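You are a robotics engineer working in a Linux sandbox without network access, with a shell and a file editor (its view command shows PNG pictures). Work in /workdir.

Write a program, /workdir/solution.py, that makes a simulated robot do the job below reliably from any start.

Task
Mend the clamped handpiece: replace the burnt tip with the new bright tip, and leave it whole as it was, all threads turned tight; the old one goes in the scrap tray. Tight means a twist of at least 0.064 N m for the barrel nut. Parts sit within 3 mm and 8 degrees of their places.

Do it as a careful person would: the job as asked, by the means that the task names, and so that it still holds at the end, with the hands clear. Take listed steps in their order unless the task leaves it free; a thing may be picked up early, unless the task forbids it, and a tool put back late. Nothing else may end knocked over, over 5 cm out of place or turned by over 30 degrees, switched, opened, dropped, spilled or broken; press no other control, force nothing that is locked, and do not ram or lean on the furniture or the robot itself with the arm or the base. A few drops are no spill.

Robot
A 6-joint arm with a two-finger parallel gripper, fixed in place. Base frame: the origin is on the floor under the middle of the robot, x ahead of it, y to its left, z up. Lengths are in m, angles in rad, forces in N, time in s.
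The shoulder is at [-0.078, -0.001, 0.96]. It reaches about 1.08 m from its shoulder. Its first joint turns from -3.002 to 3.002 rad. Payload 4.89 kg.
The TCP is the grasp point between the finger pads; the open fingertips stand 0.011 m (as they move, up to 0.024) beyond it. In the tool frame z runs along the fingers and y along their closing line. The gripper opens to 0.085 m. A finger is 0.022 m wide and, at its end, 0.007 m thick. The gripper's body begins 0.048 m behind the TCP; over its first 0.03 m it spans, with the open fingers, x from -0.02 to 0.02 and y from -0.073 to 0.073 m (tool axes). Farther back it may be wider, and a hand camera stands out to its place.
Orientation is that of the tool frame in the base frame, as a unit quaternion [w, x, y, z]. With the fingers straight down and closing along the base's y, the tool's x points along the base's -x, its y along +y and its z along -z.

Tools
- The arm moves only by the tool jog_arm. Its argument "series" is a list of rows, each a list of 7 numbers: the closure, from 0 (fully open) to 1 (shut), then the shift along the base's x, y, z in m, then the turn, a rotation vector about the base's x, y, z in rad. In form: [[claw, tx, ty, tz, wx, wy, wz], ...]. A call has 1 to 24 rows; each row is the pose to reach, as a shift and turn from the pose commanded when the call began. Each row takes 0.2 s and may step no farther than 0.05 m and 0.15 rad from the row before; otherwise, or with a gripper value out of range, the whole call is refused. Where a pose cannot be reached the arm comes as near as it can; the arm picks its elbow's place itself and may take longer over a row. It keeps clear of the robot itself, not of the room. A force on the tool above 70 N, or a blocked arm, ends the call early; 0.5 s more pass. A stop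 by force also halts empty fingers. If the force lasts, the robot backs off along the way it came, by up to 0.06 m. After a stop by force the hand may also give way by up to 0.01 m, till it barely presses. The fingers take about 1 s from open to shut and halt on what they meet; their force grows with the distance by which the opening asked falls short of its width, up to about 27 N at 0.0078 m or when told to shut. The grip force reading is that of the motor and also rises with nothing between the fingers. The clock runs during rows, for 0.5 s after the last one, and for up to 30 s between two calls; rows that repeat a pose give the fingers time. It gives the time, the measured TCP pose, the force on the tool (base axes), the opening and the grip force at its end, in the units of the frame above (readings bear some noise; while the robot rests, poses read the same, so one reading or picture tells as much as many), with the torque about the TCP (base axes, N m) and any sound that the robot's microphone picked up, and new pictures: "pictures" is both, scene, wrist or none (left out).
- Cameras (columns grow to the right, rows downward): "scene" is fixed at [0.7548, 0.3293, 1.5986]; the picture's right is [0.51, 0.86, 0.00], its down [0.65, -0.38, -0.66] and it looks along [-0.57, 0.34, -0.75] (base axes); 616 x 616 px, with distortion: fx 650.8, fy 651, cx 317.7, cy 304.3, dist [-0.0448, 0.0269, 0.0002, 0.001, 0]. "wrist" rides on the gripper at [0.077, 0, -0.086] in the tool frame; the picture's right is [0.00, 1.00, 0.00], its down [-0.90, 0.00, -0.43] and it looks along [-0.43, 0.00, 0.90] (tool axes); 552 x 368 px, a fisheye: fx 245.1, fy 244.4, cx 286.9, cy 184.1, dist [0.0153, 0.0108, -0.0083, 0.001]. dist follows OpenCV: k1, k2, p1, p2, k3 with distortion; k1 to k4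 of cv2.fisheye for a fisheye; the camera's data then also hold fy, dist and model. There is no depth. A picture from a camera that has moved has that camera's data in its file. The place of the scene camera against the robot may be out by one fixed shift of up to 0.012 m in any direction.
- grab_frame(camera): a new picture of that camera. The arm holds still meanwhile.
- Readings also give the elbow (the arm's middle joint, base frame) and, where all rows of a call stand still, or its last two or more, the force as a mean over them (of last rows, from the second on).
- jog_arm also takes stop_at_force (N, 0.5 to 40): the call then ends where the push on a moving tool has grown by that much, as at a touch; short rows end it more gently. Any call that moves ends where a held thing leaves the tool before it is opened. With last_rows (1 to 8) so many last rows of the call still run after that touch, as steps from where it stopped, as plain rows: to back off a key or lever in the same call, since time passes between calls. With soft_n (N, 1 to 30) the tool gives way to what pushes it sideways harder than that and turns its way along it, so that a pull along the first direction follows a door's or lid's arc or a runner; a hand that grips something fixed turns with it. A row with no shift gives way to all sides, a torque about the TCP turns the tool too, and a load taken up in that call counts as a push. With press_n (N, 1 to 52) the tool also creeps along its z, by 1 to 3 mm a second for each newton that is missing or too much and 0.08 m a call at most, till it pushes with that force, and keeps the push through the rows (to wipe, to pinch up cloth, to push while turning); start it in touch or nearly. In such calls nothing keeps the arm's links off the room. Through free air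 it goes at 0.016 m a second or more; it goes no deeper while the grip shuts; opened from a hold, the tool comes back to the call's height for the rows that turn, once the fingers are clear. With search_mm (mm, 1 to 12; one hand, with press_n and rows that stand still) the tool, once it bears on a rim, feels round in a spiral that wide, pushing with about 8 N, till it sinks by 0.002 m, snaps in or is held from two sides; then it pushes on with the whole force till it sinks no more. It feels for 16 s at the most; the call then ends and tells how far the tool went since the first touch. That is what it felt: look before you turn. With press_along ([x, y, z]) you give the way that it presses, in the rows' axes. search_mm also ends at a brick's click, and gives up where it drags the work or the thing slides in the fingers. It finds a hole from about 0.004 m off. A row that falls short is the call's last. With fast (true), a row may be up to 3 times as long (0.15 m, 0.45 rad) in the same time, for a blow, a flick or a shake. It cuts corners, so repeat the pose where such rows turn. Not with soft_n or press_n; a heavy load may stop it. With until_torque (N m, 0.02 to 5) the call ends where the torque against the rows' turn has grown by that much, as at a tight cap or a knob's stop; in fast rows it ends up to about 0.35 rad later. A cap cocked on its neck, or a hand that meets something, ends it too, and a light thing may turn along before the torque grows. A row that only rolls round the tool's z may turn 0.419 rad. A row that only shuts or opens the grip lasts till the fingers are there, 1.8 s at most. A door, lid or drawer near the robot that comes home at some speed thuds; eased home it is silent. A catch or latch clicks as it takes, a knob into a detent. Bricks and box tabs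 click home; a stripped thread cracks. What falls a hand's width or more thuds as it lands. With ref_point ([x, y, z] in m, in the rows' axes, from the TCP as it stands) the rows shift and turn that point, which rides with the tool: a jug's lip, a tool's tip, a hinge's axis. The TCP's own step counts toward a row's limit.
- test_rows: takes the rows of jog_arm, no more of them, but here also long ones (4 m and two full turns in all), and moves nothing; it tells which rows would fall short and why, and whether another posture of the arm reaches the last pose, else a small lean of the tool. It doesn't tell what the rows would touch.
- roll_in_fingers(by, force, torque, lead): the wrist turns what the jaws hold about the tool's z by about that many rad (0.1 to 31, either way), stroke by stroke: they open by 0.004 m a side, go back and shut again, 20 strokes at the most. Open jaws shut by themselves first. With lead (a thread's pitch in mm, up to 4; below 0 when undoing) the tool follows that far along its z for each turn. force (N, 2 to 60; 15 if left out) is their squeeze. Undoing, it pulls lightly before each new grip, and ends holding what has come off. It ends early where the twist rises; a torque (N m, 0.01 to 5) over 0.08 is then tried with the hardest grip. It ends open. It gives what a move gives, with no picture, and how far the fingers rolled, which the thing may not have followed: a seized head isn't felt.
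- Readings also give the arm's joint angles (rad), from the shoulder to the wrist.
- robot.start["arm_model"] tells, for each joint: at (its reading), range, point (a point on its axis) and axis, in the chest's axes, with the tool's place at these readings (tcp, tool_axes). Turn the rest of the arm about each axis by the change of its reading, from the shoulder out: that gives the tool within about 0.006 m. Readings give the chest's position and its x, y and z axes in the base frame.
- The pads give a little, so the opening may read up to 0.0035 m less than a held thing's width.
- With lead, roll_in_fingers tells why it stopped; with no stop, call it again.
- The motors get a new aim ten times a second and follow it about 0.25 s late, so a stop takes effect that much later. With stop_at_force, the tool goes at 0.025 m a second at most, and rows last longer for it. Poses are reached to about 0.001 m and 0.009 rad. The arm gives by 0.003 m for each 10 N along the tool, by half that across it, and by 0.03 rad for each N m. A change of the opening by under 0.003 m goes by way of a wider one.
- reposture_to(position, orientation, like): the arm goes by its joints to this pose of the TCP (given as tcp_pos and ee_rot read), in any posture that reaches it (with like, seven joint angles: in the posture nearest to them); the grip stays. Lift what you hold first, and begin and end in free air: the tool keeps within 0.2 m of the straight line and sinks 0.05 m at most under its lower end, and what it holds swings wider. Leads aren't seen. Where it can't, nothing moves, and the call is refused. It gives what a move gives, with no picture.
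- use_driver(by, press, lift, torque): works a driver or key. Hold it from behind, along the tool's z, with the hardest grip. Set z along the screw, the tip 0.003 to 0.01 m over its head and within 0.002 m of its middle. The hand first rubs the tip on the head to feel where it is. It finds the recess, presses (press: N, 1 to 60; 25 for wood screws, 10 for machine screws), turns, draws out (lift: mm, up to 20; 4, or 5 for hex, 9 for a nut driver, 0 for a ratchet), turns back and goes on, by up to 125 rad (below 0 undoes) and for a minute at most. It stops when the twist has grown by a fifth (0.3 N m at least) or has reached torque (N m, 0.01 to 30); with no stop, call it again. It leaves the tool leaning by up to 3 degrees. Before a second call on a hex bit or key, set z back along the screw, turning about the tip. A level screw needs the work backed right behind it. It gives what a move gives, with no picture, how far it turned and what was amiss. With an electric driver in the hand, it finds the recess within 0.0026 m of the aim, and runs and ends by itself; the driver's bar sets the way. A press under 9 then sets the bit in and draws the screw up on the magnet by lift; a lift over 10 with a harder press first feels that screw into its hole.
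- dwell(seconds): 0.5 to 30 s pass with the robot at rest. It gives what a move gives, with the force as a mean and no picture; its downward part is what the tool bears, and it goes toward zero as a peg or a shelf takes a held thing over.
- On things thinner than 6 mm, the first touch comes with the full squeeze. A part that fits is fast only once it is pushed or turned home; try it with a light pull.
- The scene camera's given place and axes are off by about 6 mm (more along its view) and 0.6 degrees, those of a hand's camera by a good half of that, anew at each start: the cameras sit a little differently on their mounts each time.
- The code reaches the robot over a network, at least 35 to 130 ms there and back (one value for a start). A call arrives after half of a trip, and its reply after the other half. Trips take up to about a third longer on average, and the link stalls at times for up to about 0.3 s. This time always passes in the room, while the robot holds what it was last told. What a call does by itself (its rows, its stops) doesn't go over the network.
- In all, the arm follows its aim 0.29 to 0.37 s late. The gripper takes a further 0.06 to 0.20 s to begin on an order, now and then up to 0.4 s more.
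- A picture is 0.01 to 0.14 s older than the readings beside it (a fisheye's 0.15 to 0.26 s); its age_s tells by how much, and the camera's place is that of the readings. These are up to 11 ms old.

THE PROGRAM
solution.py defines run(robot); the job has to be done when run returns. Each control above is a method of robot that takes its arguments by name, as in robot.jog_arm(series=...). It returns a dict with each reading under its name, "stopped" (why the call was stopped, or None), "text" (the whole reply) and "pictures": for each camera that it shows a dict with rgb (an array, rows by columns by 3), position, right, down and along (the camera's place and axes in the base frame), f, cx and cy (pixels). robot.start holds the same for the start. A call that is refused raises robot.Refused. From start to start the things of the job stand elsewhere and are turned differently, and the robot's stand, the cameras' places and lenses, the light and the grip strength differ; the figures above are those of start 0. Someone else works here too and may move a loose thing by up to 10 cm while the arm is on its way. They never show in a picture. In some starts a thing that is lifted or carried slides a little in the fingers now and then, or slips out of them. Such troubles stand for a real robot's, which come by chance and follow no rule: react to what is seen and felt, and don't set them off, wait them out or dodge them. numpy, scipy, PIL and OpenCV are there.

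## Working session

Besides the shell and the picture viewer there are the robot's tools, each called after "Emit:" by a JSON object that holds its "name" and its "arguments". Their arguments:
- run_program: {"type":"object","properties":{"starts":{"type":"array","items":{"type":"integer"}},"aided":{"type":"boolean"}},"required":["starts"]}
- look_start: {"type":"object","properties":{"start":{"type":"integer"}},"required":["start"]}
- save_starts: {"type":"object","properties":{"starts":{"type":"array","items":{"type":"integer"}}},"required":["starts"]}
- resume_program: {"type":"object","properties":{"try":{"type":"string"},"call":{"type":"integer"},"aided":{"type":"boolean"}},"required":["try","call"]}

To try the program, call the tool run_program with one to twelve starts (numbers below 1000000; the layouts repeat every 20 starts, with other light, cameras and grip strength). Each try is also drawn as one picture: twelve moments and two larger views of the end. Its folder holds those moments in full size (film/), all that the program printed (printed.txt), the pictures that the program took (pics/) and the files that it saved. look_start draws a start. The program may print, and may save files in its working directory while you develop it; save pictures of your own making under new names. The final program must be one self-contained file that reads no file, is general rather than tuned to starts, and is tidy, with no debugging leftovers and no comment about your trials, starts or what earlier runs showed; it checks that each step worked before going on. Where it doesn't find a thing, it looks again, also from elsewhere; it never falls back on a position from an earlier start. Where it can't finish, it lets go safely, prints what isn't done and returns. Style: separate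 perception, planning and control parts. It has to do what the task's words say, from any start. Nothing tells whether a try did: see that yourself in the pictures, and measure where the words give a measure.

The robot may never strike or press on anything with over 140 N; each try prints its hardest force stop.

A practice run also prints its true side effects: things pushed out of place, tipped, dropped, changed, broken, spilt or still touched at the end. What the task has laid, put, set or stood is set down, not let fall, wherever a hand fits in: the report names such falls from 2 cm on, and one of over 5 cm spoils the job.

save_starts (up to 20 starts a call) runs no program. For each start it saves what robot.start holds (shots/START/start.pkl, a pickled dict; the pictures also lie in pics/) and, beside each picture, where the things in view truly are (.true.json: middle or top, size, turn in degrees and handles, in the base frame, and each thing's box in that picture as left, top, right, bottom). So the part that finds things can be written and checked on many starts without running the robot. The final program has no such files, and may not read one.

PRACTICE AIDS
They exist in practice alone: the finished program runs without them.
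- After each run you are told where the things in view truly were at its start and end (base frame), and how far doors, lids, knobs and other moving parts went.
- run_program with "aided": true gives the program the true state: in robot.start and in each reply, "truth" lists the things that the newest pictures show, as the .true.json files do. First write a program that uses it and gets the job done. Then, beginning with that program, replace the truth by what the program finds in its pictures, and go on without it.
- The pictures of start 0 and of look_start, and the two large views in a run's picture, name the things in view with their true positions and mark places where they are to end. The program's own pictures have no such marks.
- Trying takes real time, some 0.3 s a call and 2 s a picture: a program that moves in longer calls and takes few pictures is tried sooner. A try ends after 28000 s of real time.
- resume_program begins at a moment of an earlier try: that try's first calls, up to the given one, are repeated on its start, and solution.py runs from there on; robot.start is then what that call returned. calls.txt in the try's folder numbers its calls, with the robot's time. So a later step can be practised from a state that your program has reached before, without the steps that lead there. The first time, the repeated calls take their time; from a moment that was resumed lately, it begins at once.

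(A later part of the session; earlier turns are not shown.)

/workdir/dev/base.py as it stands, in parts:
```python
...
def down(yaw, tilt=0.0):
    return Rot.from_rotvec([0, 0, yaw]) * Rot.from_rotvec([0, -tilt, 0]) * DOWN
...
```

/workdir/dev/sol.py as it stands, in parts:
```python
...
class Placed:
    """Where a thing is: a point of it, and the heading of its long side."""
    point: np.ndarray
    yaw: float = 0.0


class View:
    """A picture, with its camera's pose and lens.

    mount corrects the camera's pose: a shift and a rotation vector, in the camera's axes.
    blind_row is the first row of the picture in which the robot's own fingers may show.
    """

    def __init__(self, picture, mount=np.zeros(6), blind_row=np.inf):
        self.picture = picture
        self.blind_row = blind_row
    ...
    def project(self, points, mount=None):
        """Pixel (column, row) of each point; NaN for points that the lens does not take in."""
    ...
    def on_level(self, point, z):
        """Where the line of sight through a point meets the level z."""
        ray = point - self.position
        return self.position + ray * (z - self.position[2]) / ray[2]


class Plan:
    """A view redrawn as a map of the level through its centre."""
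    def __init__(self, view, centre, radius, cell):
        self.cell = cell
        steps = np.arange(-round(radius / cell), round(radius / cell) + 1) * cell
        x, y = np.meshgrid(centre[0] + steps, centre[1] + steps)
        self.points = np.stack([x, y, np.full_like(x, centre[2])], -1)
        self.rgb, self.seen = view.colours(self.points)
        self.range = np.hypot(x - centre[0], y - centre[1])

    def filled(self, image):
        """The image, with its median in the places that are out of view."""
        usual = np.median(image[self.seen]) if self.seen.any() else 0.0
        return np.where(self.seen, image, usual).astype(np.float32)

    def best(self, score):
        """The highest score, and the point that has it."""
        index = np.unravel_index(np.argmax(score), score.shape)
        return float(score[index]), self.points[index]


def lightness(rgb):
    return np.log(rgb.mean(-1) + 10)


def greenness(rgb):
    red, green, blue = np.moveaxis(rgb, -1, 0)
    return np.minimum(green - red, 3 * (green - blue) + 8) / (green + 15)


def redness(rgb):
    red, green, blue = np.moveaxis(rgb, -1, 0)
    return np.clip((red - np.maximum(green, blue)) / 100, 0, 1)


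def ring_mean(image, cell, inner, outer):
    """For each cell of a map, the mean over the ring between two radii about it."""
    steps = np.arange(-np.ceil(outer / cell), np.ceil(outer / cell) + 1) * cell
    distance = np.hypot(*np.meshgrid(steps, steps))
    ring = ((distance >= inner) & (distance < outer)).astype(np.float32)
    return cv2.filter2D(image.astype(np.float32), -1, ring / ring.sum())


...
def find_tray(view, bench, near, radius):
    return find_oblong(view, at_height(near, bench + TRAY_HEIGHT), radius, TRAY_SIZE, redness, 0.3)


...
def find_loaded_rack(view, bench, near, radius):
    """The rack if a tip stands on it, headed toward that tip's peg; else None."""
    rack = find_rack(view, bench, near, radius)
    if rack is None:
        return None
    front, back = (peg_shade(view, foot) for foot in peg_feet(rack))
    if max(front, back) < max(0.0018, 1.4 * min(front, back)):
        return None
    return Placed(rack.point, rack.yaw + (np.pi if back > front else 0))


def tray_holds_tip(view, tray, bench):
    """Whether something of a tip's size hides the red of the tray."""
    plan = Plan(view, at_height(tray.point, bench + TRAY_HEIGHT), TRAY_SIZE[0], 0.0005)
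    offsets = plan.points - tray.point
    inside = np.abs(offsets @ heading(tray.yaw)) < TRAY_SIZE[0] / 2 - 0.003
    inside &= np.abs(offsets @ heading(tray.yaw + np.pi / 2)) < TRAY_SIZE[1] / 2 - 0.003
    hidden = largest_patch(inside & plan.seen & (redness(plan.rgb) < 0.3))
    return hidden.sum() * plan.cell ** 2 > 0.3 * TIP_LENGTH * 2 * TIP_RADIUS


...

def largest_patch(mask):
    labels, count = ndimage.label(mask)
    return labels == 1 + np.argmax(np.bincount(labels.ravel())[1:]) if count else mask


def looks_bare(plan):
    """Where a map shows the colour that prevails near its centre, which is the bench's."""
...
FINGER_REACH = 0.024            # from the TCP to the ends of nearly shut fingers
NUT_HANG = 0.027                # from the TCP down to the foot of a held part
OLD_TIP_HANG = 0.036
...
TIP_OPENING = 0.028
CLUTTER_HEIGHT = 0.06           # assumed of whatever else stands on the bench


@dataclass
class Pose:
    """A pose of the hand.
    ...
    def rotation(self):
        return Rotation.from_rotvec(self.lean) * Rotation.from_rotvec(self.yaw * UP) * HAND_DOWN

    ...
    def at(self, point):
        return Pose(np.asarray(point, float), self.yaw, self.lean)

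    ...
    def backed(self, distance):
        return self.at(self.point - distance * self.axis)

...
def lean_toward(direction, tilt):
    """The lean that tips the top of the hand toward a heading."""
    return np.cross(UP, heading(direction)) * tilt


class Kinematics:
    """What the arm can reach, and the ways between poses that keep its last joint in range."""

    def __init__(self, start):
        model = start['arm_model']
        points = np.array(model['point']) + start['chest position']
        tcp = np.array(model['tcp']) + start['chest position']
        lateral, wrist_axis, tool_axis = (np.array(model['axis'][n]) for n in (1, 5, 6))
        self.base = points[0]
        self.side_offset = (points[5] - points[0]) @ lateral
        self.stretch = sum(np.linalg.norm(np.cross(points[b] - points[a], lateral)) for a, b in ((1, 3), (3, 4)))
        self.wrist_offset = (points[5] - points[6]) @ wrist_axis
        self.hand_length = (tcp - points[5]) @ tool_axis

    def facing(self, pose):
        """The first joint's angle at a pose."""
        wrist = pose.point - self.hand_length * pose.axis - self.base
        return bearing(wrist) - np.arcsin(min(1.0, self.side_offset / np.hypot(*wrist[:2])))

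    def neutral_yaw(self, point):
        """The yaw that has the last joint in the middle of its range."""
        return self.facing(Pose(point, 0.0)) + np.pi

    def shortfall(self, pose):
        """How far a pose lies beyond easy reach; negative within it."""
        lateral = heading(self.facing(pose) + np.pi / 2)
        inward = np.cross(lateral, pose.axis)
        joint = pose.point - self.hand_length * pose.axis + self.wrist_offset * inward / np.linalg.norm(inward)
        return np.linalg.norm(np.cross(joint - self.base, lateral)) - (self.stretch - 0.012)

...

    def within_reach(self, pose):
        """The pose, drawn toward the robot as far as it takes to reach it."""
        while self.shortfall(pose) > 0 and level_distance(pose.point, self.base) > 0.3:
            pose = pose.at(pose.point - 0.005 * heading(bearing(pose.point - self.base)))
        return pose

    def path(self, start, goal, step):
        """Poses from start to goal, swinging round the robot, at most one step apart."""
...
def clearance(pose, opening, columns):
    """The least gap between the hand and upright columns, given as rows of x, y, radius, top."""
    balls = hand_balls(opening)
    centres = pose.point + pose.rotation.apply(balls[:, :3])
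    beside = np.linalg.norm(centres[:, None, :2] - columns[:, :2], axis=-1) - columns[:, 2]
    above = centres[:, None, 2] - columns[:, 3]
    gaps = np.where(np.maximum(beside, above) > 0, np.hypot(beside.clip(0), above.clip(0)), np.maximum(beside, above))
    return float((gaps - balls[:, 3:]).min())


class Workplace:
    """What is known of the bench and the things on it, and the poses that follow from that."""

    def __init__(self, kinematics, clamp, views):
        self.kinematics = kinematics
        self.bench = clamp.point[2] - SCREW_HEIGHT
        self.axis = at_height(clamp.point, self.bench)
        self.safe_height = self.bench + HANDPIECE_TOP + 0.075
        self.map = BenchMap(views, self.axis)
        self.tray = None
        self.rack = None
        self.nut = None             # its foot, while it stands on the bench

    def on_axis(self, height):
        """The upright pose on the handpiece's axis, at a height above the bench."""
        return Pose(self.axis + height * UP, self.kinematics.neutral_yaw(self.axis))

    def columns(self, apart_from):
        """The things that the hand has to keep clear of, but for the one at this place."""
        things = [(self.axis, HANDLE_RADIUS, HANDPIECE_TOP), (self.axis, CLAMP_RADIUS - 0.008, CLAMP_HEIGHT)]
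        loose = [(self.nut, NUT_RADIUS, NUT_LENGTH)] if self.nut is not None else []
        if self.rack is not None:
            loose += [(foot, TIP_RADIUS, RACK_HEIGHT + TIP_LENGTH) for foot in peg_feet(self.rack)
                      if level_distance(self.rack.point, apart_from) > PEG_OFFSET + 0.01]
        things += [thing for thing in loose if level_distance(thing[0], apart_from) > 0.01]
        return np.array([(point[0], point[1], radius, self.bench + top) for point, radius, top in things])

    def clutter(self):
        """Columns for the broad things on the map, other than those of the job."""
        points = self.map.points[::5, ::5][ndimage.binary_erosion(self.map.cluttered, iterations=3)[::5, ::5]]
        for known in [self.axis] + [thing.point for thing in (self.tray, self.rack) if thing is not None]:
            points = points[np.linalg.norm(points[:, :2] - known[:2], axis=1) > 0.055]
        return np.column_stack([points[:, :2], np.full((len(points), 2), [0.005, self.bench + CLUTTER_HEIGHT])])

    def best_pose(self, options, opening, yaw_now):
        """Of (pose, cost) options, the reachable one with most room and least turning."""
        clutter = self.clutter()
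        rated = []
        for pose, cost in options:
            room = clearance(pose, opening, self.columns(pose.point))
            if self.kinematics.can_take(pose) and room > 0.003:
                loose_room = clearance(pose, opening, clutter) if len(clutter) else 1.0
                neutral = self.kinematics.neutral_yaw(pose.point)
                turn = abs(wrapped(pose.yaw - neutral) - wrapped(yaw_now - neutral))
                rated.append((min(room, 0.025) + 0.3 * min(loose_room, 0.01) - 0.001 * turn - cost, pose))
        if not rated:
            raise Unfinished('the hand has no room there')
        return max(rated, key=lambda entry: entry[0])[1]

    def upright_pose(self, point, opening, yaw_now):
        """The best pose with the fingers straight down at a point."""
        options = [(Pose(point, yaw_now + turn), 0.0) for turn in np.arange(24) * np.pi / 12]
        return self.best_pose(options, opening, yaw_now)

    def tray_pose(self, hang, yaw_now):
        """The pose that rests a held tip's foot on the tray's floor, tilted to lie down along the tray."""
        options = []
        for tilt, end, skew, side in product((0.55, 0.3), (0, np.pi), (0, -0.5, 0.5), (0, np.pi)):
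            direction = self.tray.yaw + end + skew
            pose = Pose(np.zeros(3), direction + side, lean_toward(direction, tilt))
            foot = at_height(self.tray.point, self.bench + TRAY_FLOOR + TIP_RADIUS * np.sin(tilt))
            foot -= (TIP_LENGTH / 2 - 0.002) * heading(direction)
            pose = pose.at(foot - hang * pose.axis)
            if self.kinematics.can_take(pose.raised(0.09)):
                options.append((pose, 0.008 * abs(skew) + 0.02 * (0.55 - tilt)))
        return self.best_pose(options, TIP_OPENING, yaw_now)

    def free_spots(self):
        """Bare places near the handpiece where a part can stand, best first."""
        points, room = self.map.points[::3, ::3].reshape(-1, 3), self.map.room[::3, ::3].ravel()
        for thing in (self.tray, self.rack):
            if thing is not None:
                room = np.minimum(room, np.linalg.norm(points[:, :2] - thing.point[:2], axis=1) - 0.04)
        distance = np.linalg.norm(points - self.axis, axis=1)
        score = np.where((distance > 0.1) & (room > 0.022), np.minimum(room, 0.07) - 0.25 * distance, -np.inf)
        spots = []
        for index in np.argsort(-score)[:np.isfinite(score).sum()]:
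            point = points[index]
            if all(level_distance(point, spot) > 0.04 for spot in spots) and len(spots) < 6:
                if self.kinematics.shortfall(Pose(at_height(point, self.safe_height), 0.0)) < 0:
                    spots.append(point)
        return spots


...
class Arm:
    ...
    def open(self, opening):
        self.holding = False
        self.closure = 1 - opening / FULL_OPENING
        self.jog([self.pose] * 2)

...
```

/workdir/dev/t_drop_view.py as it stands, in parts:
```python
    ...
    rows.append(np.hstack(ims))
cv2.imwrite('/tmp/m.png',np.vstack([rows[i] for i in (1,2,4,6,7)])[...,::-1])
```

```bash
cd /workdir && cp -r src src_v1 && cat > src/0_head.py <<'E'
"""Change the tip of a clamped soldering handpiece.

The barrel nut is unscrewed and stood on the bench, the burnt tip is laid in the scrap tray,
the bright tip is pushed on the heater, and the nut is screwed back and tightened. A part that
slips out of the fingers is looked for and taken up again.

Parts of this file: the dimensions of the things, perception (pictures to places), planning
(places to poses), control (poses to motions), and the job that ties them together.
Lengths are in m, angles in rad, forces in N. Places are in the robot's base frame.
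"""
from dataclasses import dataclass, field, replace
from itertools import product

import cv2
import numpy as np
from scipy import ndimage
from scipy.optimize import least_squares, minimize
from scipy.spatial.transform import Rotation

# ------------------------------------------------------------------------------------------
# Dimensions. Heights are counted from the bench top, whose own height is measured.
# ------------------------------------------------------------------------------------------
USUAL_BENCH_HEIGHT = 0.75       # only aims the first look
SCREW_SPACING = 0.050           # the clamp's four screws form a square about the handpiece
SCREW_HEIGHT = 0.0107
CLAMP_RADIUS = 0.040
CLAMP_HEIGHT = 0.075
HANDLE_RADIUS = 0.013
HANDPIECE_TOP = 0.192
THREAD_PITCH_MM = 0.75
THREAD_LENGTH = 0.0045

RACK_SIZE = (0.076, 0.026)
RACK_HEIGHT = 0.009
PEG_OFFSET = 0.022              # from the rack's middle to either peg

TRAY_SIZE = (0.080, 0.056)
TRAY_HEIGHT = 0.017
TRAY_FLOOR = 0.004

UP = np.array([0.0, 0.0, 1.0])


@dataclass(frozen=True)
class Part:
    """A round part of the handpiece."""
    name: str
    outline: tuple              # pairs of a distance from its foot and its radius there
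    shade: int                  # 1 if it is brighter than the bench, -1 if darker
    lying_tilt: float           # of its axis from the upright, when it lies on the bench
    seat: float                 # height of its foot when it has slid down the handpiece
    post_top: float             # height of the top that it is passed over
    hang: float                 # from the TCP down to its foot, when it is held upright
    waist: float                # from its foot to where it is held when it lies
    opening: float              # of the fingers that go about it

    @property
    def length(self):
        return self.outline[-1][0]

    def radius(self, along=0.0):
        return np.interp(along, *zip(*self.outline))


NUT_COLLAR = 0.013              # length of the nut's knurled collar
NUT = Part('barrel nut', ((0, 0.00875), (NUT_COLLAR, 0.00875), (0.017, 0.0046), (0.0535, 0.0046)), shade=1,
           lying_tilt=1.675, seat=0.1305, post_top=HANDPIECE_TOP, hang=0.027, waist=0.036, opening=0.040)
NEW_TIP = Part('bright tip', ((0, 0.0032), (0.027, 0.0032), (0.029, 0.0023), (0.042, 0.0006)), shade=1,
               lying_tilt=np.pi / 2, seat=0.150, post_top=0.175, hang=0.0305, waist=0.017, opening=0.028)
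OLD_TIP = replace(NEW_TIP, name='burnt tip', shade=-1, hang=0.036)


class Unfinished(Exception):
    """The job cannot be carried on."""


def heading(angle):
    """The level unit vector at this angle from the x axis."""
    return np.array([np.cos(angle), np.sin(angle), 0.0])


def bearing(vector):
    """The angle of a vector's level part from the x axis."""
    return float(np.arctan2(vector[1], vector[0]))


def wrapped(angle, period=2 * np.pi):
    """The angle's equivalent that is nearest to zero."""
    return (angle + period / 2) % period - period / 2


def at_height(point, z):
    return np.array([point[0], point[1], z])


def level_distance(a, b):
    return float(np.hypot(a[0] - b[0], a[1] - b[1]))


E
python3 - <<'E'
p='src/1_perception.py'; s=open(p).read()
s=s.replace('''    """Where a thing is: a point of it, and the heading of its long side."""
    point: np.ndarray
    yaw: float = 0.0
''','''    """Where a thing is: a point of it, and the heading of its long side.

    Of a round part, the point is the middle of its foot, and its top is tipped by tilt away
    from that heading.
    """
    point: np.ndarray
    yaw: float = 0.0
    tilt: float = 0.0

    def along(self, distance):
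        """The point of a round part's axis at a distance from its foot."""
        axis = np.cos(self.tilt) * UP - np.sin(self.tilt) * heading(self.yaw)
        return self.point + np.multiply.outer(distance, axis)
''')
s=s.replace('''        self.cell = cell
        steps = np.arange(-round(radius / cell)''','''        self.view = view
        self.cell = cell
        steps = np.arange(-round(radius / cell)''')
s=s.replace('''        return float(score[index]), self.points[index]

''','''        return float(score[index]), self.points[index]

    def hidden_by(self, centres, radii):
        """The cells that a chain of balls hides from the camera."""
        eye, corner = self.view.position, self.points[0, 0]
        mask = np.zeros(self.seen.shape, np.uint8)
        for centre, radius in zip(centres, radii):
            gain = (eye[2] - corner[2]) / max(eye[2] - centre[2], 0.01)
            x, y, _ = np.rint(16 * (eye + gain * (centre - eye) - corner) / self.cell)
            cv2.circle(mask, (int(x), int(y)), round(16 * gain * radius / self.cell), 1, -1, shift=4)
        return mask > 0

    def inside(self, oblong, size, margin):
        """The cells within an oblong that is widened by a margin."""
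        offsets = self.points - oblong.point
        return ((np.abs(offsets @ heading(oblong.yaw)) < size[0] / 2 + margin)
                & (np.abs(offsets @ heading(oblong.yaw + np.pi / 2)) < size[1] / 2 + margin))

''')
s=s.replace("    if max(front, back) < max(0.0018, 1.4 * min(front, back)):","    if max(front, back) < 0.0018 or abs(front - back) < 0.0007:")
a=s.index("def tray_holds_tip"); b=s.index("def largest_patch")
s=s[:a]+'''def tray_holds_tip(view, tray):
    """Whether the tray shows a patch that is darker than its floor but, unlike a shadow, less red."""
    plan = Plan(view, tray.point, TRAY_SIZE[0], 0.0005)
    inside = plan.inside(tray, TRAY_SIZE, -0.003) & plan.seen
    red, green, _ = np.moveaxis(plan.rgb + 10, -1, 0)
    dark = red < 0.72 * np.median(red[inside])
    dull = green / red > np.median((green / red)[inside]) + 0.04
    return largest_patch(inside & dark & dull).sum() * plan.cell ** 2 > np.pi * OLD_TIP.radius() ** 2


def find_standing_nut(view, bench_map, near, radius):
    """The nut where it stands upright on the bench, found by its two bright rings; or None."""
    def ring_contrast(centre, reach, cell, inner, outer):
        plan = Plan(view, centre, reach + 0.015, cell)
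        light = plan.filled(lightness(plan.rgb))
        ring = ring_mean(light, cell, inner, outer)
        rest = [ring_mean(light, cell, 0, inner - 0.001), ring_mean(light, cell, outer + 0.0008, outer + 0.0025)]
        return plan, np.where((plan.range <= reach) & bench_map.was_bare(plan), ring - np.maximum(*rest), 0)

    def score(foot, reach, cell):
        plan, top = ring_contrast(foot + NUT.length * UP, reach, cell, 0.0026, NUT.radius(NUT.length))
        _, collar = ring_contrast(foot + NUT_COLLAR * UP, reach, cell, 0.0055, NUT.radius())
        value, point = plan.best(np.minimum(top + collar, 4 * np.minimum(top, collar)))
        return value, at_height(point, bench_map.level)

    value, foot = score(at_height(near, bench_map.level), radius, 0.0008)
    value, foot = score(foot, 0.002, 0.0002) if value > 0 else (0, None)
    return Placed(foot) if value > 0.3 else None


def find_fallen(view, part, bench_map, near, radius, known):
    """The part where it stands or lies on bench that was bare before, or None.

    known(plan) gives the cells that other things are known to cover.
    """
    plan = Plan(view, at_height(near, bench_map.level + part.radius(part.waist)), radius + part.length, 0.0006)
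    usable = plan.seen & ~known(plan)
    bare = usable & bench_map.was_bare(plan)
    if not bare.any():
        return None
    light = lightness(plan.rgb)
    ground = np.where(bare, light, np.median(light[bare]))
    ground = cv2.medianBlur(np.uint8(40 * ground), 81) / 40
    contrast = np.where(usable, part.shade * (cv2.GaussianBlur(light, (0, 0), 0.8) - ground), 0)
    labels, _ = ndimage.label(contrast > 0.16)
    areas = np.bincount(labels.ravel()) * plan.cell ** 2
    largest = 4 * part.length * part.radius()
    best = (0.5, None)
    for label in np.flatnonzero((areas > 2 * part.radius() ** 2) & (areas < largest)):
        patch = labels == label
        patch &= contrast > 0.35 * np.percentile(contrast[patch], 80)
        if plan.range[patch].min() < radius and bare[patch].mean() > 0.8:
            best = max([best, *match_outlines(plan, patch, part, bench_map.level)], key=lambda entry: entry[0])
    return best[1]


def match_outlines(plan, patch, part, level):
    """How well a patch overlaps the part, standing or lying either way round: (overlap, place)."""
    points = plan.points[patch]
    middle = points.mean(0)
    yaw = bearing(np.linalg.svd(points - middle, full_matrices=False)[2][0])
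    along = np.linspace(part.radius() / 2, part.length - part.radius(part.length) / 2, 40)
    lying = at_height(middle, level + part.radius() - NUT_COLLAR * np.cos(part.lying_tilt))
    for guess in (Placed(at_height(middle, level)), Placed(lying, yaw, part.lying_tilt),
                  Placed(lying, yaw + np.pi, part.lying_tilt)):
        for _ in range(3):
            outline = plan.hidden_by(guess.along(along), part.radius(along))
            if outline.any():
                guess = replace(guess, point=guess.point + middle - plan.points[outline].mean(0))
        yield (outline & patch).sum() / (outline | patch).sum(), guess


class BenchMap:
    """What the first views show of the bench top about a point of it."""
    CELL = 0.002

    def __init__(self, views, centre, radius=0.34):
        plans = [Plan(view, centre, radius, self.CELL) for view in views]
        self.level = centre[2]
        self.points = plans[0].points
        seen = np.any([plan.seen for plan in plans], axis=0)
        votes = [looks_bare(plan) for plan in plans]
        bare_in_all = seen & np.all([vote | ~plan.seen for vote, plan in zip(votes, plans)], axis=0)
        self.bare = largest_patch(np.any([vote & plan.seen for vote, plan in zip(votes, plans)], axis=0))
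        self.cluttered = seen & ~self.bare
        self.room = ndimage.distance_transform_edt(np.pad(largest_patch(bare_in_all), 1))[1:-1, 1:-1] * self.CELL

    def was_bare(self, plan):
        """The cells of a plan at whose places the bench was bare."""
        columns, rows = np.moveaxis((plan.points - self.points[0, 0])[..., :2] / self.CELL, -1, 0)
        return cv2.remap(np.uint8(self.bare), np.float32(columns), np.float32(rows), cv2.INTER_NEAREST) > 0


def is_bare(view, point, radius):
    """Whether nothing lies on the bench within a radius of a point."""
    plan = Plan(view, point, 0.12, 0.001)
    return np.mean((looks_bare(plan) & plan.seen)[plan.range < radius]) > 0.99


'''+s[b:]
open(p,'w').write(s)

p='src/2_planning.py'; s=open(p).read()
a=s.index("NUT_HANG = "); b=s.index("CLUTTER_HEIGHT")
s=s[:a]+"HOVER = 0.1                     # from where the hand takes a last look, to where it works\nTRAY_OPENING = 0.014            # any wider, and the fingers might wedge in the tray\n"+s[b:]
s=s.replace('''class Kinematics:''','''@dataclass(frozen=True)
class Grip:
    """How a part is held: along the fingers (angle 0) or across them (a quarter turn either way).

    With a positive angle, the part's foot is on the hand camera's side.
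    """
    part: Part
    angle: float = 0.0

    def pose(self, placed):
        """The hand's pose that goes with this place of the part."""
        lean = lean_toward(placed.yaw, self.angle - placed.tilt)
        if self.angle == 0:
            return Pose(placed.along(self.part.hang), placed.yaw, lean)
        waist = Pose(placed.along(self.part.waist), placed.yaw, lean)
        return waist.backed(FINGER_REACH - self.part.radius(self.part.waist) + 0.0005)


class Kinematics:''')
s=s.replace('''        self.stretch = sum(np.linalg.norm(np.cross(points[b] - points[a], lateral)) for a, b in ((1, 3), (3, 4)))
''','''        self.upper_arm, self.forearm = np.linalg.norm(np.cross(points[3:5] - points[[1, 3]], lateral), axis=1)
''')
s=s.replace('''        self.hand_length = (tcp - points[5]) @ tool_axis
''','''        self.hand_length = (tcp - points[5]) @ tool_axis
        self.most_pitch = model['range'][4][1] - 0.1
        self.most_roll = model['range'][6][1] - 0.3
''')
a=s.index("    def shortfall(self"); b=s.index("    def within_reach")
s=s[:a]+'''    def wrist(self, pose):
        """The first wrist joint's distance outward and height, from the shoulder."""
        outward = heading(self.facing(pose))
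        inward = np.cross(np.cross(UP, outward), pose.axis)
        joint = pose.point - self.hand_length * pose.axis + self.wrist_offset * inward / np.linalg.norm(inward)
        return (joint - self.base) @ outward, joint[2] - self.base[2]

    def shortfall(self, pose):
        """How far a pose lies beyond easy reach; negative within it."""
        return np.hypot(*self.wrist(pose)) - (self.upper_arm + self.forearm - 0.012)

    def can_take(self, pose):
        """Whether a pose is within reach and within the ranges of the wrist's joints."""
        if self.shortfall(pose) > 0:
            return False
        outward = heading(self.facing(pose))
        inward = np.cross(np.cross(UP, outward), pose.axis)
        sine = np.linalg.norm(inward)
        roll = np.arccos(np.clip(pose.rotation.apply([1, 0, 0]) @ inward / sine, -1, 1))
        span = np.hypot(*self.wrist(pose))
        bend = np.arccos((span ** 2 + self.forearm ** 2 - self.upper_arm ** 2) / (2 * span * self.forearm))
        pitch = np.arctan2(*self.wrist(pose)) + bend + np.arctan2(pose.axis @ outward, -pose.axis[2])
        return sine > 0.5 and roll < self.most_roll and pitch < self.most_pitch

'''+s[b:]
a=s.index("class Workplace:")
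s=s[:a]+'''class Workplace:
    """What is known of the bench and the things on it, and the poses that follow from that."""

    def __init__(self, kinematics, clamp, views):
        self.kinematics = kinematics
        self.bench = clamp.point[2] - SCREW_HEIGHT
        self.axis = at_height(clamp.point, self.bench)
        self.safe_height = self.bench + HANDPIECE_TOP + NUT.length + FINGER_REACH + 0.008
        self.map = BenchMap(views, self.axis)
        self.tray = None
        self.rack = None
        self.loose = {}             # the places of the parts that are on the bench or the rack

    def on_axis(self, height):
        """The upright pose on the handpiece's axis, at a height above the bench."""
        return Pose(self.axis + height * UP, self.kinematics.neutral_yaw(self.axis))

    def above(self, pose, extra_height=0.0):
        """The nearest pose above this one from which the hand passes over everything."""
        return self.kinematics.within_reach(pose.at(at_height(pose.point, self.safe_height + extra_height)))

    def columns(self, apart_from):
        """The things that the hand has to keep clear of, but for the one at this place."""
        things = [(self.axis, HANDLE_RADIUS, HANDPIECE_TOP), (self.axis, CLAMP_RADIUS, CLAMP_HEIGHT)]
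        things += [(placed.point, part.radius(), part.length + RACK_HEIGHT)
                   for part, placed in self.loose.items() if placed.tilt == 0]
        return np.array([(point[0], point[1], radius, self.bench + top) for point, radius, top in things
                         if level_distance(point, apart_from) > 0.025]).reshape(-1, 4)

    def clutter(self):
        """Columns for the broad things on the map, other than those of the job."""
        points = self.map.points[::5, ::5][ndimage.binary_erosion(self.map.cluttered, iterations=3)[::5, ::5]]
        for known in [self.axis] + [thing.point for thing in (self.tray, self.rack) if thing is not None]:
            points = points[np.linalg.norm(points[:, :2] - known[:2], axis=1) > 0.055]
        return np.column_stack([points[:, :2], np.full((len(points), 2), [0.005, self.bench + CLUTTER_HEIGHT])])

    def covered(self, plan, apart_from):
        """The cells of a plan in which the known things show, other than one part."""
        heights = np.linspace(0, HANDPIECE_TOP, 50)
        cells = plan.hidden_by(Placed(self.axis).along(heights), np.full(50, HANDLE_RADIUS))
        for part, placed in self.loose.items():
            if part is not apart_from:
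                along = np.linspace(0, part.length, 20)
                cells |= plan.hidden_by(placed.along(along), part.radius(along) + 0.002)
        for thing, size in ((self.tray, TRAY_SIZE), (self.rack, RACK_SIZE)):
            if thing is not None:
                cells |= plan.inside(replace(thing, point=plan.view.on_level(thing.point, self.bench)), size, 0.002)
        return cells

    def way_in(self, pose):
        """Poses on the way from the safe height down to a pose."""
        hover = pose.backed(HOVER)
        return self.kinematics.path(self.above(hover), hover, 0.03) + self.kinematics.path(hover, pose, 0.025)

    def best_option(self, options, opening, yaw_now):
        """Of (grip, place of its part, cost) options, the one with most room and least turning.

        Returns the grip and the hand's pose.
        """
        clutter = self.clutter()
        rated = []
        for grip, placed, cost in options:
            pose = grip.pose(placed)
            if not (self.kinematics.can_take(pose) and self.kinematics.can_take(pose.backed(HOVER / 2))):
                continue
            room = min(clearance(step, opening, self.columns(placed.point)) for step in self.way_in(pose))
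            if room > 0.003:
                neutral = self.kinematics.neutral_yaw(pose.point)
                cost += 0.001 * abs(wrapped(pose.yaw - neutral) - wrapped(yaw_now - neutral))
                cost += 0.5 * max(self.kinematics.shortfall(pose.backed(HOVER)), 0)
                worth = min(room, 0.025) + 0.3 * min(clearance(pose, opening, clutter), 0.01)
                rated.append((worth - cost, grip, pose))
        if not rated:
            raise Unfinished('the hand has no room there')
        return max(rated, key=lambda entry: entry[0])[1:]

    def grasp(self, part, placed, yaw_now):
        """The grip and the pose in which to take a part that stands or lies."""
        if placed.tilt == 0:
            options = [(Grip(part), replace(placed, yaw=yaw_now + turn), 0.0) for turn in ALL_ROUND]
            return self.best_option(options, part.opening, yaw_now)
        options = []
        for sign, skew in product((1, -1), (0, 0.25, -0.25, 0.5, -0.5)):
            turned = Placed(np.zeros(3), placed.yaw + skew + (0 if sign > 0 else np.pi), sign * placed.tilt)
            turned.point = placed.along(part.waist) - turned.along(part.waist)
            wrong_way = sign < 0 and part is not OLD_TIP
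            options.append((Grip(part, sign * np.pi / 2), turned, 0.02 * abs(skew) + 0.05 * wrong_way))
        return self.best_option(options, NEW_TIP.opening, yaw_now)

    def bench_pose(self, grip, spot, yaw_now):
        """The pose that stands a held part on a spot, or lays it there to be taken either way round."""
        if grip.angle == 0:
            places = [Placed(spot, yaw_now + turn) for turn in ALL_ROUND]
        else:
            yaws = self.kinematics.neutral_yaw(spot) + np.array([-0.5, 0.5]) * np.pi
            places = [lying_about(spot + grip.part.radius() * UP, grip.part, yaw, grip.angle) for yaw in yaws]
        return self.best_option([(grip, placed, 0.0) for placed in places], grip.part.opening, yaw_now)[1]

    def tray_pose(self, grip, yaw_now):
        """The pose that rests a held tip on the tray's floor, tilted to lie down along the tray."""
        options = []
        tilts = [grip.angle] if grip.angle else [0.55, -0.55, 0.3, -0.3]
        for tilt, end, skew in product(tilts, (0, np.pi), (0, -0.5, 0.5)):
            floor = at_height(self.tray.point, self.bench + TRAY_FLOOR + grip.part.radius() * abs(np.sin(tilt)))
            placed = lying_about(floor, grip.part, self.tray.yaw + end + skew, tilt)
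            options.append((grip, placed, 0.008 * abs(skew) - 0.02 * abs(tilt)))
        return self.best_option(options, TRAY_OPENING, yaw_now)[1]

    def seat_pose(self, grip):
        """The pose that has a held part on its seat on the handpiece."""
        upright = self.on_axis(grip.part.seat)
        options = [(grip, Placed(upright.point, upright.yaw + turn), 0.02 * abs(turn))
                   for turn in np.linspace(-0.9, 0.9, 7)]
        return self.best_option(options, grip.part.opening, upright.yaw)[1]

    def free_spots(self):
        """Bare places near the handpiece where a part can stand, best first."""
        points, room = self.map.points[::3, ::3].reshape(-1, 3), self.map.room[::3, ::3].ravel()
        for thing in (self.tray, self.rack, *self.loose.values()):
            if thing is not None:
                room = np.minimum(room, np.linalg.norm(points[:, :2] - thing.point[:2], axis=1) - 0.04)
        distance = np.linalg.norm(points - self.axis, axis=1)
        score = np.where((distance > 0.1) & (room > 0.022), np.minimum(room, 0.07) - 0.25 * distance, -np.inf)
        spots = []
        for index in np.argsort(-score)[:np.isfinite(score).sum()]:
            point = points[index]
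            if all(level_distance(point, spot) > 0.04 for spot in spots) and len(spots) < 6:
                if self.kinematics.shortfall(Pose(at_height(point, self.safe_height), 0.0)) < 0:
                    spots.append(point)
        return spots


def lying_about(middle, part, yaw, tilt):
    """The place of a tilted part that has its middle at a point once it has lain down."""
    return Placed(middle + np.sign(tilt) * (part.length / 2 - 0.002) * heading(yaw), yaw, tilt)


'''
s=s.replace("CLUTTER_HEIGHT = 0.06           # assumed of whatever else stands on the bench\n","CLUTTER_HEIGHT = 0.06           # assumed of whatever else stands on the bench\nALL_ROUND = np.arange(24) * np.pi / 12\n")
s=s.replace("    return float((gaps - balls[:, 3:]).min())","    return float((gaps - balls[:, 3:]).min(initial=np.inf))")
open(p,'w').write(s)
E
cat > dev/t_fallen.py <<'E'
import sys,pickle,numpy as np,cv2,glob,time
sys.path.insert(0,'dev')
from sol import *
np.set_printoptions(precision=1,suppress=True,linewidth=200)
def setup(d):
    mount,axis,log=pickle.load(open(d+'/log.pkl','rb'))
    s=int(d.split('start')[1]); st=pickle.load(open(f'shots/{s%20+20}/start.pkl','rb'))
    def view(pics):
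        return View(pics['wrist'],mount,197)
    sv=[view(p) for n,w,p,t,l in log if w.endswith('survey>look')]
    place=Workplace(Kinematics(st),Placed(axis+SCREW_HEIGHT*UP),sv)
    for v in reversed(sv):
        place.tray = place.tray or find_tray(v, place.bench, place.axis, 0.25)
        place.rack = place.rack or find_loaded_rack(v, place.bench, place.axis, 0.25)
    return place,[(n,w,view(p),t,l) for n,w,p,t,l in log if 'wrist' in p and w.endswith('look') and 'survey' not in w]
if __name__=='__main__':
  for d in sys.argv[1:]:
    place,L=setup(d)
    print('==',d)
    for n,w,v,truth,last in L:
        T={t['name']:t for t in truth}
        near=at_height(v.position,place.bench); out=[]
        for part in (NUT,NEW_TIP,OLD_TIP):
            t0=time.time()
            place.loose={}
            for q in (NUT,NEW_TIP,OLD_TIP):
                t=T.get(q.name)
                if t and t['centre'][2]<0.8:
                    if t['tilt']<10: place.loose[q]=Placed(np.array(t['centre'])-q.length/2*UP)
                    elif q is not part:
                        f=find_fallen(v,q,place.map,np.array(t['centre']),0.02,lambda plan:place.covered(plan,q))
                        if f: place.loose[q]=f
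            f=find_standing_nut(v,place.map,near,0.25) if part is NUT else None
            f=f or find_fallen(v,part,place.map,near,0.25,lambda plan:place.covered(plan,part))
            t=T.get(part.name); on=t and t['foot_top_z'][0]<0.763 and not (place.tray and level_distance(t['centre'],place.tray.point)<0.03)
            if on:
                dist=level_distance(t['centre'],near)
                if f is None: out.append(f"{part.name[:3]} t{t['tilt']} d{dist:.2f} MISS")
                else:
                    e=(f.along(part.length/2)-t['centre'])*1000
                    out.append(f"{part.name[:3]} t{t['tilt']} d{dist:.2f} {'ok' if np.linalg.norm(e)<2.5 else 'BAD'} {e} "+(f"y{np.degrees(wrapped(f.yaw)):.0f}" if f.tilt else 'st'))
            elif f is not None: out.append(f"{part.name[:3]} FALSE {np.round((f.point-place.axis)*1000)} tilt{f.tilt:.1f}")
        print(n,f"z{last['tcp_pos'][2]:.2f}",' | '.join(out))
E
cat src/0_head.py src/1_perception.py src/2_planning.py > dev/sol.py && time python3 dev/t_fallen.py runs/022_start23 runs/022_start34
```

```text
== runs/022_start23
41 z1.03 bar t0 d0.03 ok [0.8 0.4 0. ] st
44 z1.03 bar t0 d0.03 ok [0.9 0.6 0. ] st | bur FALSE [75. 52.  3.] tilt1.6
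49 z0.87 bar t0 d0.08 ok [-0.7  0.2  0. ] st | bri FALSE [-104. -155.   -0.] tilt0.0
65 z1.03 bar t0 d0.15 MISS | bur t0 d0.03 ok [ 0.5 -1.4  0.3] st
68 z1.03 bar t0 d0.15 MISS | bur t0 d0.03 ok [ 0.3 -0.8  0.3] st
73 z0.87 bar t0 d0.16 ok [ 1.  -0.8  0. ] st | bur t0 d0.08 ok [0.2 0.5 0.3] st
77 z1.03 bar t0 d0.10 MISS | bur t0 d0.15 ok [-0.7 -1.6  0.3] st
82 z0.88 bar t0 d0.10 ok [ 1.  -0.8  0. ] st | bur t0 d0.10 ok [-0.5 -1.5  0.3] st
96 z1.03 bar t0 d0.09 ok [ 0.2 -1.   0. ] st | bri t90 d0.12 MISS | bur t0 d0.08 ok [-0.9 -1.   0.3] st
99 z1.03 bar t0 d0.09 ok [ 0.2 -1.1  0. ] st | bri t90 d0.03 ok [ 1.  -1.4  0.5] y117 | bur t0 d0.19 BAD [-253.6  166.1  -17.5] y-127
104 z0.87 bar t0 d0.14 MISS | bri t90 d0.08 ok [ 1.1 -0.5  0.5] y118 | bur t0 d0.22 BAD [-112.1  107.5  -17.5] y-146
108 z1.03 bar t0 d0.13 ok [ 0.1 -1.1  0. ] st | bri t90 d0.12 MISS | bur t0 d0.09 ok [-1.  -0.5  0.3] st
111 z1.07 bar t0 d0.10 ok [ 0.6 -0.8  0. ] st | bri t90 d0.05 ok [ 1.1 -0.7  0.5] y117 | bur t0 d0.18 MISS
114 z1.07 bar t0 d0.22 BAD [263.7  24.2   0. ] st | bri t90 d0.19 MISS | bur t0 d0.13 ok [-0.9 -0.3  0.3] st
118 z1.07 bar t0 d0.07 ok [0.6 0.  0. ] st | bri t90 d0.12 MISS | bur t0 d0.13 ok [-0.8 -0.8  0.3] st
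121 z1.07 bar t0 d0.16 MISS | bri t90 d0.17 MISS | bur t0 d0.02 ok [-0.1 -1.5  0.3] st
== runs/022_start34
40 z1.03 bar t96 d0.03 ok [-1.7  1.2  0.5] y28 | bri FALSE [-39. -79.  -0.] tilt0.0
43 z1.03 bar t96 d0.03 BAD [-2.6  1.   0.5] y28 | bri FALSE [-38. -79.  -0.] tilt0.0
48 z0.87 bar t96 d0.08 BAD [-3.1  0.9  0.5] y30 | bur FALSE [  47. -115.    3.] tilt1.6
62 z1.03 bar t96 d0.17 ok [-0.9  0.7  0.5] y23 | bur t0 d0.03 ok [0.2 0.8 0.2] st
65 z1.03 bar t96 d0.17 ok [-1.1  0.5  0.5] y23 | bur t0 d0.03 ok [0.3 0.8 0.2] st
70 z0.87 bar t96 d0.15 BAD [33.6 94.9 19.9] st | bur t0 d0.08 ok [-0.3  0.1  0.2] st
74 z1.03 bar t96 d0.05 ok [-2.2  0.5  0.5] y26 | bur t0 d0.14 ok [0.3 0.4 0.2] st
79 z0.89 bar t96 d0.04 BAD [-101.7  181.9   19.9] st | bur t0 d0.14 ok [ 0.2 -0.   0.2] st
91 z1.03 bar t96 d0.06 BAD [  3.1 102.3  19.9] st | bri t89 d0.04 ok [-0.5  1.2  0.4] y-64 | bur t0 d0.12 ok [0.6 0.3 0.2] st
94 z1.03 bar t96 d0.09 BAD [ -1.6 111.5  19.9] st | bri t89 d0.03 ok [-0.7  1.4  0.4] y-64 | bur t0 d0.10 ok [0.4 0.3 0.2] st
99 z0.87 bar t96 d0.08 ok [0.5 1.  0.5] y23 | bri t89 d0.08 ok [-0.2  0.8  0.4] y-64 | bur t0 d0.12 BAD [  57.3 -160.6  -17.6] y31
103 z1.03 bar t96 d0.12 BAD [-63.7 239.7  19.9] st | bri t89 d0.09 ok [0.2 0.7 0.4] y-64 | bur t0 d0.09 ok [0.1 0.2 0.2] st
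106 z1.07 bar t96 d0.12 ok [0.6 1.7 0.5] y25 | bri t89 d0.16 ok [0.1 0.7 0.4] y-64 | bur t0 d0.17 ok [-0.3 -0.3  0.2] st
109 z1.07 bar t96 d0.22 BAD [-58.1 245.5  19.9] st | bri t89 d0.17 ok [-0.3  0.1  0.4] y-64 | bur t0 d0.09 ok [-0.5  0.4  0.2] st
113 z1.07 bar t96 d0.05 BAD [  2.3 107.2  19.9] st | bri t89 d0.07 BAD [-1.6  1.9  0.4] y-64 | bur t0 d0.16 ok [-0.2  0.9  0.2] st
116 z1.07 bar t96 d0.15 BAD [ 7.7 95.5 19.9] st | bri t89 d0.06 ok [-0.9  1.6  0.4] y-64 | bur t0 d0.04 ok [0.6 0.6 0.2] st
real	1m53.352s
user	1m34.410s
sys	0m20.260s
```

```bash
cd /workdir && cat > dev/t_fallen2.py <<'E'
import sys,pickle,numpy as np,cv2,glob,time
sys.path.insert(0,'dev')
import sol
from sol import *
from t_fallen import setup
from multiprocessing import Pool
cv2.setNumThreads(1)
def work(d):
    place,L=setup(d); crops=[]; stats=[]
    for n,w,v,truth,last in L:
        if last['tcp_pos'][2]<1.0: continue
        T={t['name']:t for t in truth}
        near=at_height(v.position,place.bench)
        for part in (NUT,NEW_TIP,OLD_TIP):
            place.loose={}
            for q in (NUT,NEW_TIP,OLD_TIP):
                t=T.get(q.name)
                if t and t['centre'][2]<0.8:
                    if t['tilt']<10: place.loose[q]=Placed(np.array(t['centre'])-q.length/2*UP)
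                    elif q is not part:
                        f=find_fallen(v,q,place.map,np.array(t['centre']),0.02,lambda plan:place.covered(plan,q))
                        if f: place.loose[q]=f
            f=find_part(v,part,place.map,near,0.2,lambda plan:place.covered(plan,part))
            t=T.get(part.name); on=t and t['foot_top_z'][0]<0.763 and not (place.tray and level_distance(t['centre'],place.tray.point)<0.03)
            vis=on and level_distance(t['centre'],near)<0.18 and v.project(np.array(t['centre']))[1]<185
            res=None
            if f is not None:
                if on and np.linalg.norm(f.along(part.length/2)-t['centre'])<0.006: stats.append((part.name,'ok',t['tilt']>10,np.linalg.norm(f.along(part.length/2)-t['centre'])))
                else: res=('FALSE',f.along(part.length/2))
            elif vis: res=('MISS',np.array(t['centre']))
            if res:
                stats.append((part.name,res[0],0,0))
                px=np.nan_to_num(v.project(res[1])).astype(int).clip([0,0],[551,367])
                im=cv2.copyMakeBorder(v.picture['rgb'],60,60,60,60,0)[px[1]+30:px[1]+90,px[0]+30:px[0]+90]
                im=cv2.resize(np.clip(255*(im/255.)**0.7,0,255).astype(np.uint8),None,fx=3,fy=3,interpolation=cv2.INTER_CUBIC)
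                cv2.putText(im,f"{d[-2:]}/{n} {part.name[:3]} {res[0]} {'' if f is None else 'ly' if f.tilt else 'st'}",(3,14),0,0.45,(255,255,0))
                crops.append(im)
    return crops,stats
if __name__=='__main__':
    R=Pool(2).map(work,sys.argv[1:],1)
    ims=[c for r in R for c in r[0]]; st=[s for r in R for s in r[1]]
    from collections import Counter
    print(sorted(Counter(s[:3] for s in st).items()))
    for k in set(s[:3] for s in st if s[1]=='ok'): print(k,np.round(np.percentile([s[3]*1000 for s in st if s[:3]==k],[50,90,100]),1))
    ims=ims[:54] or [np.zeros((180,180,3),np.uint8)]
    while len(ims)%9: ims.append(ims[0]*0)
    cv2.imwrite('/tmp/m.png',np.vstack([np.hstack(ims[i:i+9]) for i in range(0,len(ims),9)])[...,::-1])
E
python3 - <<'E'
p='/workdir/src/1_perception.py'; s=open(p).read()
s=s.replace('''def find_standing_nut(view, bench_map''','''def find_part(view, part, bench_map, near, radius, known):
    """The part where it stands or lies on bench that was bare before, or None.

    known(plan) gives the cells that other things are known to cover.
    """
    standing = find_standing_nut(view, bench_map, near, radius) if part is NUT else None
    return standing or find_fallen(view, part, bench_map, near, radius, known)


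def find_standing_nut(view, bench_map''')
open(p,'w').write(s)
E
cat src/0_head.py src/1_perception.py src/2_planning.py > dev/sol.py && time python3 dev/t_fallen2.py runs/022_start{23,34,28,32}
```

```text
[(('barrel nut', 'FALSE', 0), 10), (('barrel nut', 'MISS', 0), 4), (('barrel nut', 'ok', False), 23), (('barrel nut', 'ok', True), 6), (('bright tip', 'FALSE', 0), 3), (('bright tip', 'MISS', 0), 4), (('bright tip', 'ok', True), 22), (('burnt tip', 'FALSE', 0), 4), (('burnt tip', 'MISS', 0), 1), (('burnt tip', 'ok', False), 35)]
('bright tip', 'ok', True) [0.8 1.8 2.6]
('burnt tip', 'ok', False) [0.9 1.5 1.8]
('barrel nut', 'ok', False) [0.8 1.2 1.7]
('barrel nut', 'ok', True) [2.  2.6 2.8]
real	1m9.180s
user	1m50.918s
sys	0m18.059s
```

View /tmp/m.png

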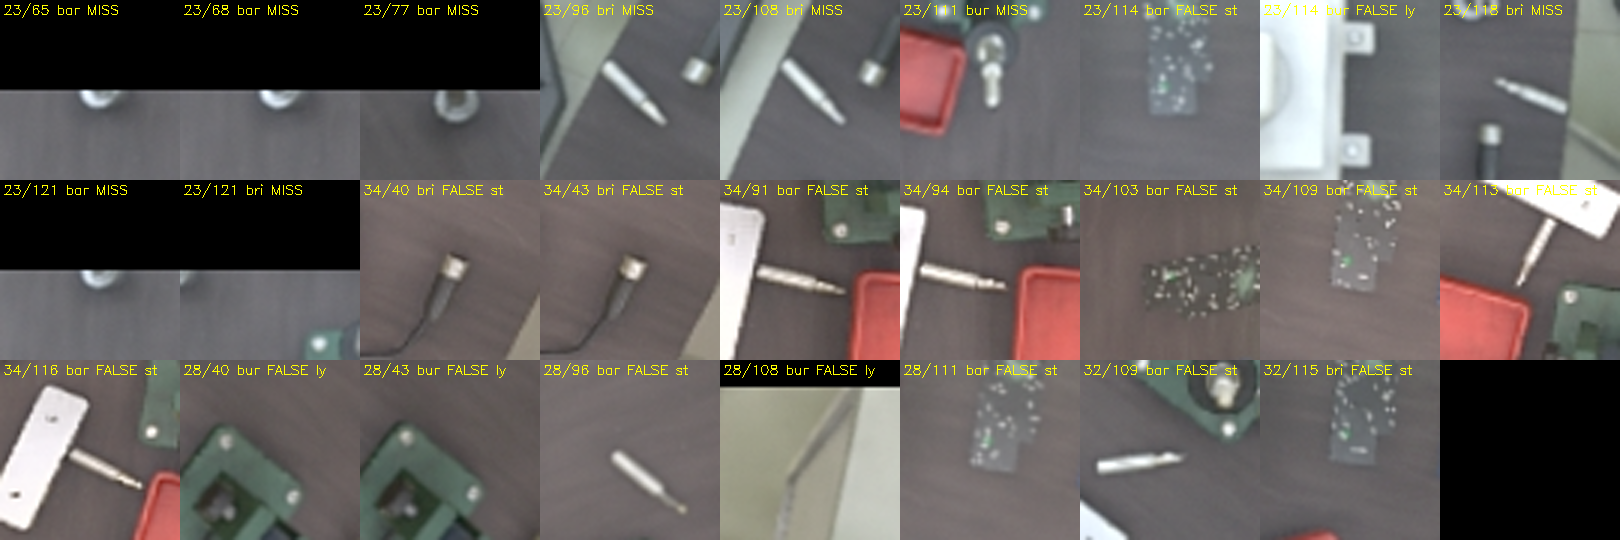

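```bash
cd /workdir && python3 - <<'E'
p='/workdir/src/1_perception.py'; s=open(p).read()
a=s.index("        seen = np.any([plan.seen for plan in plans], axis=0)\n        votes"); b=s.index("    def was_bare")
s=s[:a]+'''        seen = np.sum([plan.seen for plan in plans], axis=0)
        votes = np.sum([plan.seen & looks_bare(plan) for plan in plans], axis=0)
        self.bare = ndimage.binary_erosion(largest_patch(2 * votes > seen))
        self.cluttered = (seen > 0) & (votes == 0)
        surely_bare = largest_patch((seen > 0) & (votes == seen))
        self.room = ndimage.distance_transform_edt(np.pad(surely_bare, 1))[1:-1, 1:-1] * self.CELL

'''+s[b:]
s=s.replace("bare[patch].mean() > 0.8:","bare[patch].mean() > 0.7:")
open(p,'w').write(s)
E
cat src/0_head.py src/1_perception.py src/2_planning.py > dev/sol.py
python3 - <<'E'
s=open('/workdir/dev/sol.py').read()
s=s.replace("    return Placed(foot) if value > 0.3 else None","    DBG.append(('ring',value,0))\n    return Placed(foot) if value > 0.3 else None")
s=s.replace("            best = max([best, *match_outlines(plan, patch, part, bench_map.level)], key=lambda entry: entry[0])","            best = max([best, *[(*m,np.percentile(contrast[patch],80)) for m in match_outlines(plan, patch, part, bench_map.level)]], key=lambda entry: entry[0])")
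s=s.replace("    return best[1]\n\n\ndef match","    DBG.append(('blob',best[0],best[-1]))\n    return best[1]\n\n\ndef match")
s+="\nDBG=[]\n"
open('/workdir/dev/sol.py','w').write(s)
t=open('/workdir/dev/t_fallen2.py').read()
t=t.replace("            res=None\n","            res=None; dbg=sol.DBG[-1] if hasattr(sol,'DBG') else ('',0,0)\n")
t=t.replace("stats.append((part.name,'ok',t['tilt']>10,np.linalg.norm(f.along(part.length/2)-t['centre'])))","stats.append((part.name,'ok',t['tilt']>10,np.linalg.norm(f.along(part.length/2)-t['centre']),dbg))")
t=t.replace("stats.append((part.name,res[0],0,0))","stats.append((part.name,res[0],0,0,dbg))")
t=t.replace("    ims=ims[:54]","""    for k in sorted(set((*s[:3],s[4][0]) for s in st if s[1]!='MISS')): print(k,' '.join(f'{a:.2f}/{b:.2f}' for a,b in sorted(s[4][1:] for s in st if (*s[:3],s[4][0])==k)[:14]))
    ims=ims[:54]""")
t=t.replace("v.project(np.array(t['centre']))[1]<185","15<v.project(np.array(t['centre']))[1]<185")
open('/workdir/dev/t_fallen2.py','w').write(t)
E
time python3 dev/t_fallen2.py runs/022_start*
```

```text
[(('barrel nut', 'FALSE', 0), 7), (('barrel nut', 'ok', False), 55), (('barrel nut', 'ok', True), 6), (('bright tip', 'MISS', 0), 6), (('bright tip', 'ok', False), 11), (('bright tip', 'ok', True), 22), (('burnt tip', 'FALSE', 0), 4), (('burnt tip', 'MISS', 0), 11), (('burnt tip', 'ok', False), 55)]
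('barrel nut', 'ok', False) [0.9 1.6 2. ]
('burnt tip', 'ok', False) [0.9 1.6 2.5]
('barrel nut', 'ok', True) [2.  2.6 2.8]
('bright tip', 'ok', True) [0.8 1.8 2.1]
('bright tip', 'ok', False) [1.  2.3 3.5]
('barrel nut', 'FALSE', 0, 'ring') 0.32/0.00 0.33/0.00 0.33/0.00 0.34/0.00 0.35/0.00 0.37/0.00 0.42/0.00
('barrel nut', 'ok', False, 'ring') 0.48/0.00 0.50/0.00 0.53/0.00 0.54/0.00 0.54/0.00 0.55/0.00 0.55/0.00 0.56/0.00 0.56/0.00 0.59/0.00 0.60/0.00 0.61/0.00 0.61/0.00 0.63/0.00
('barrel nut', 'ok', True, 'blob') 0.63/1.02 0.65/1.03 0.65/1.03 0.68/1.00 0.69/1.03 0.69/1.03
('bright tip', 'ok', False, 'blob') 0.51/0.36 0.58/0.46 0.60/0.29 0.60/0.30 0.61/0.47 0.63/0.32 0.70/0.41 0.77/0.43 0.78/0.55 0.78/0.29 0.79/0.48
('bright tip', 'ok', True, 'blob') 0.80/0.92 0.81/0.93 0.83/1.01 0.84/1.08 0.85/1.01 0.85/1.01 0.86/1.05 0.87/1.02 0.87/1.03 0.87/0.94 0.88/0.99 0.88/0.99 0.89/1.06 0.90/1.04
('burnt tip', 'FALSE', 0, 'blob') 0.50/0.25 0.56/0.29 0.56/0.19 0.61/0.37
('burnt tip', 'ok', False, 'blob') 0.69/0.57 0.76/0.36 0.76/0.27 0.81/0.44 0.81/0.42 0.82/0.32 0.82/0.58 0.83/0.41 0.83/0.41 0.83/0.53 0.84/0.65 0.85/0.57 0.85/0.35 0.85/0.89
real	1m44.879s
user	2m45.077s
sys	0m21.713s
```

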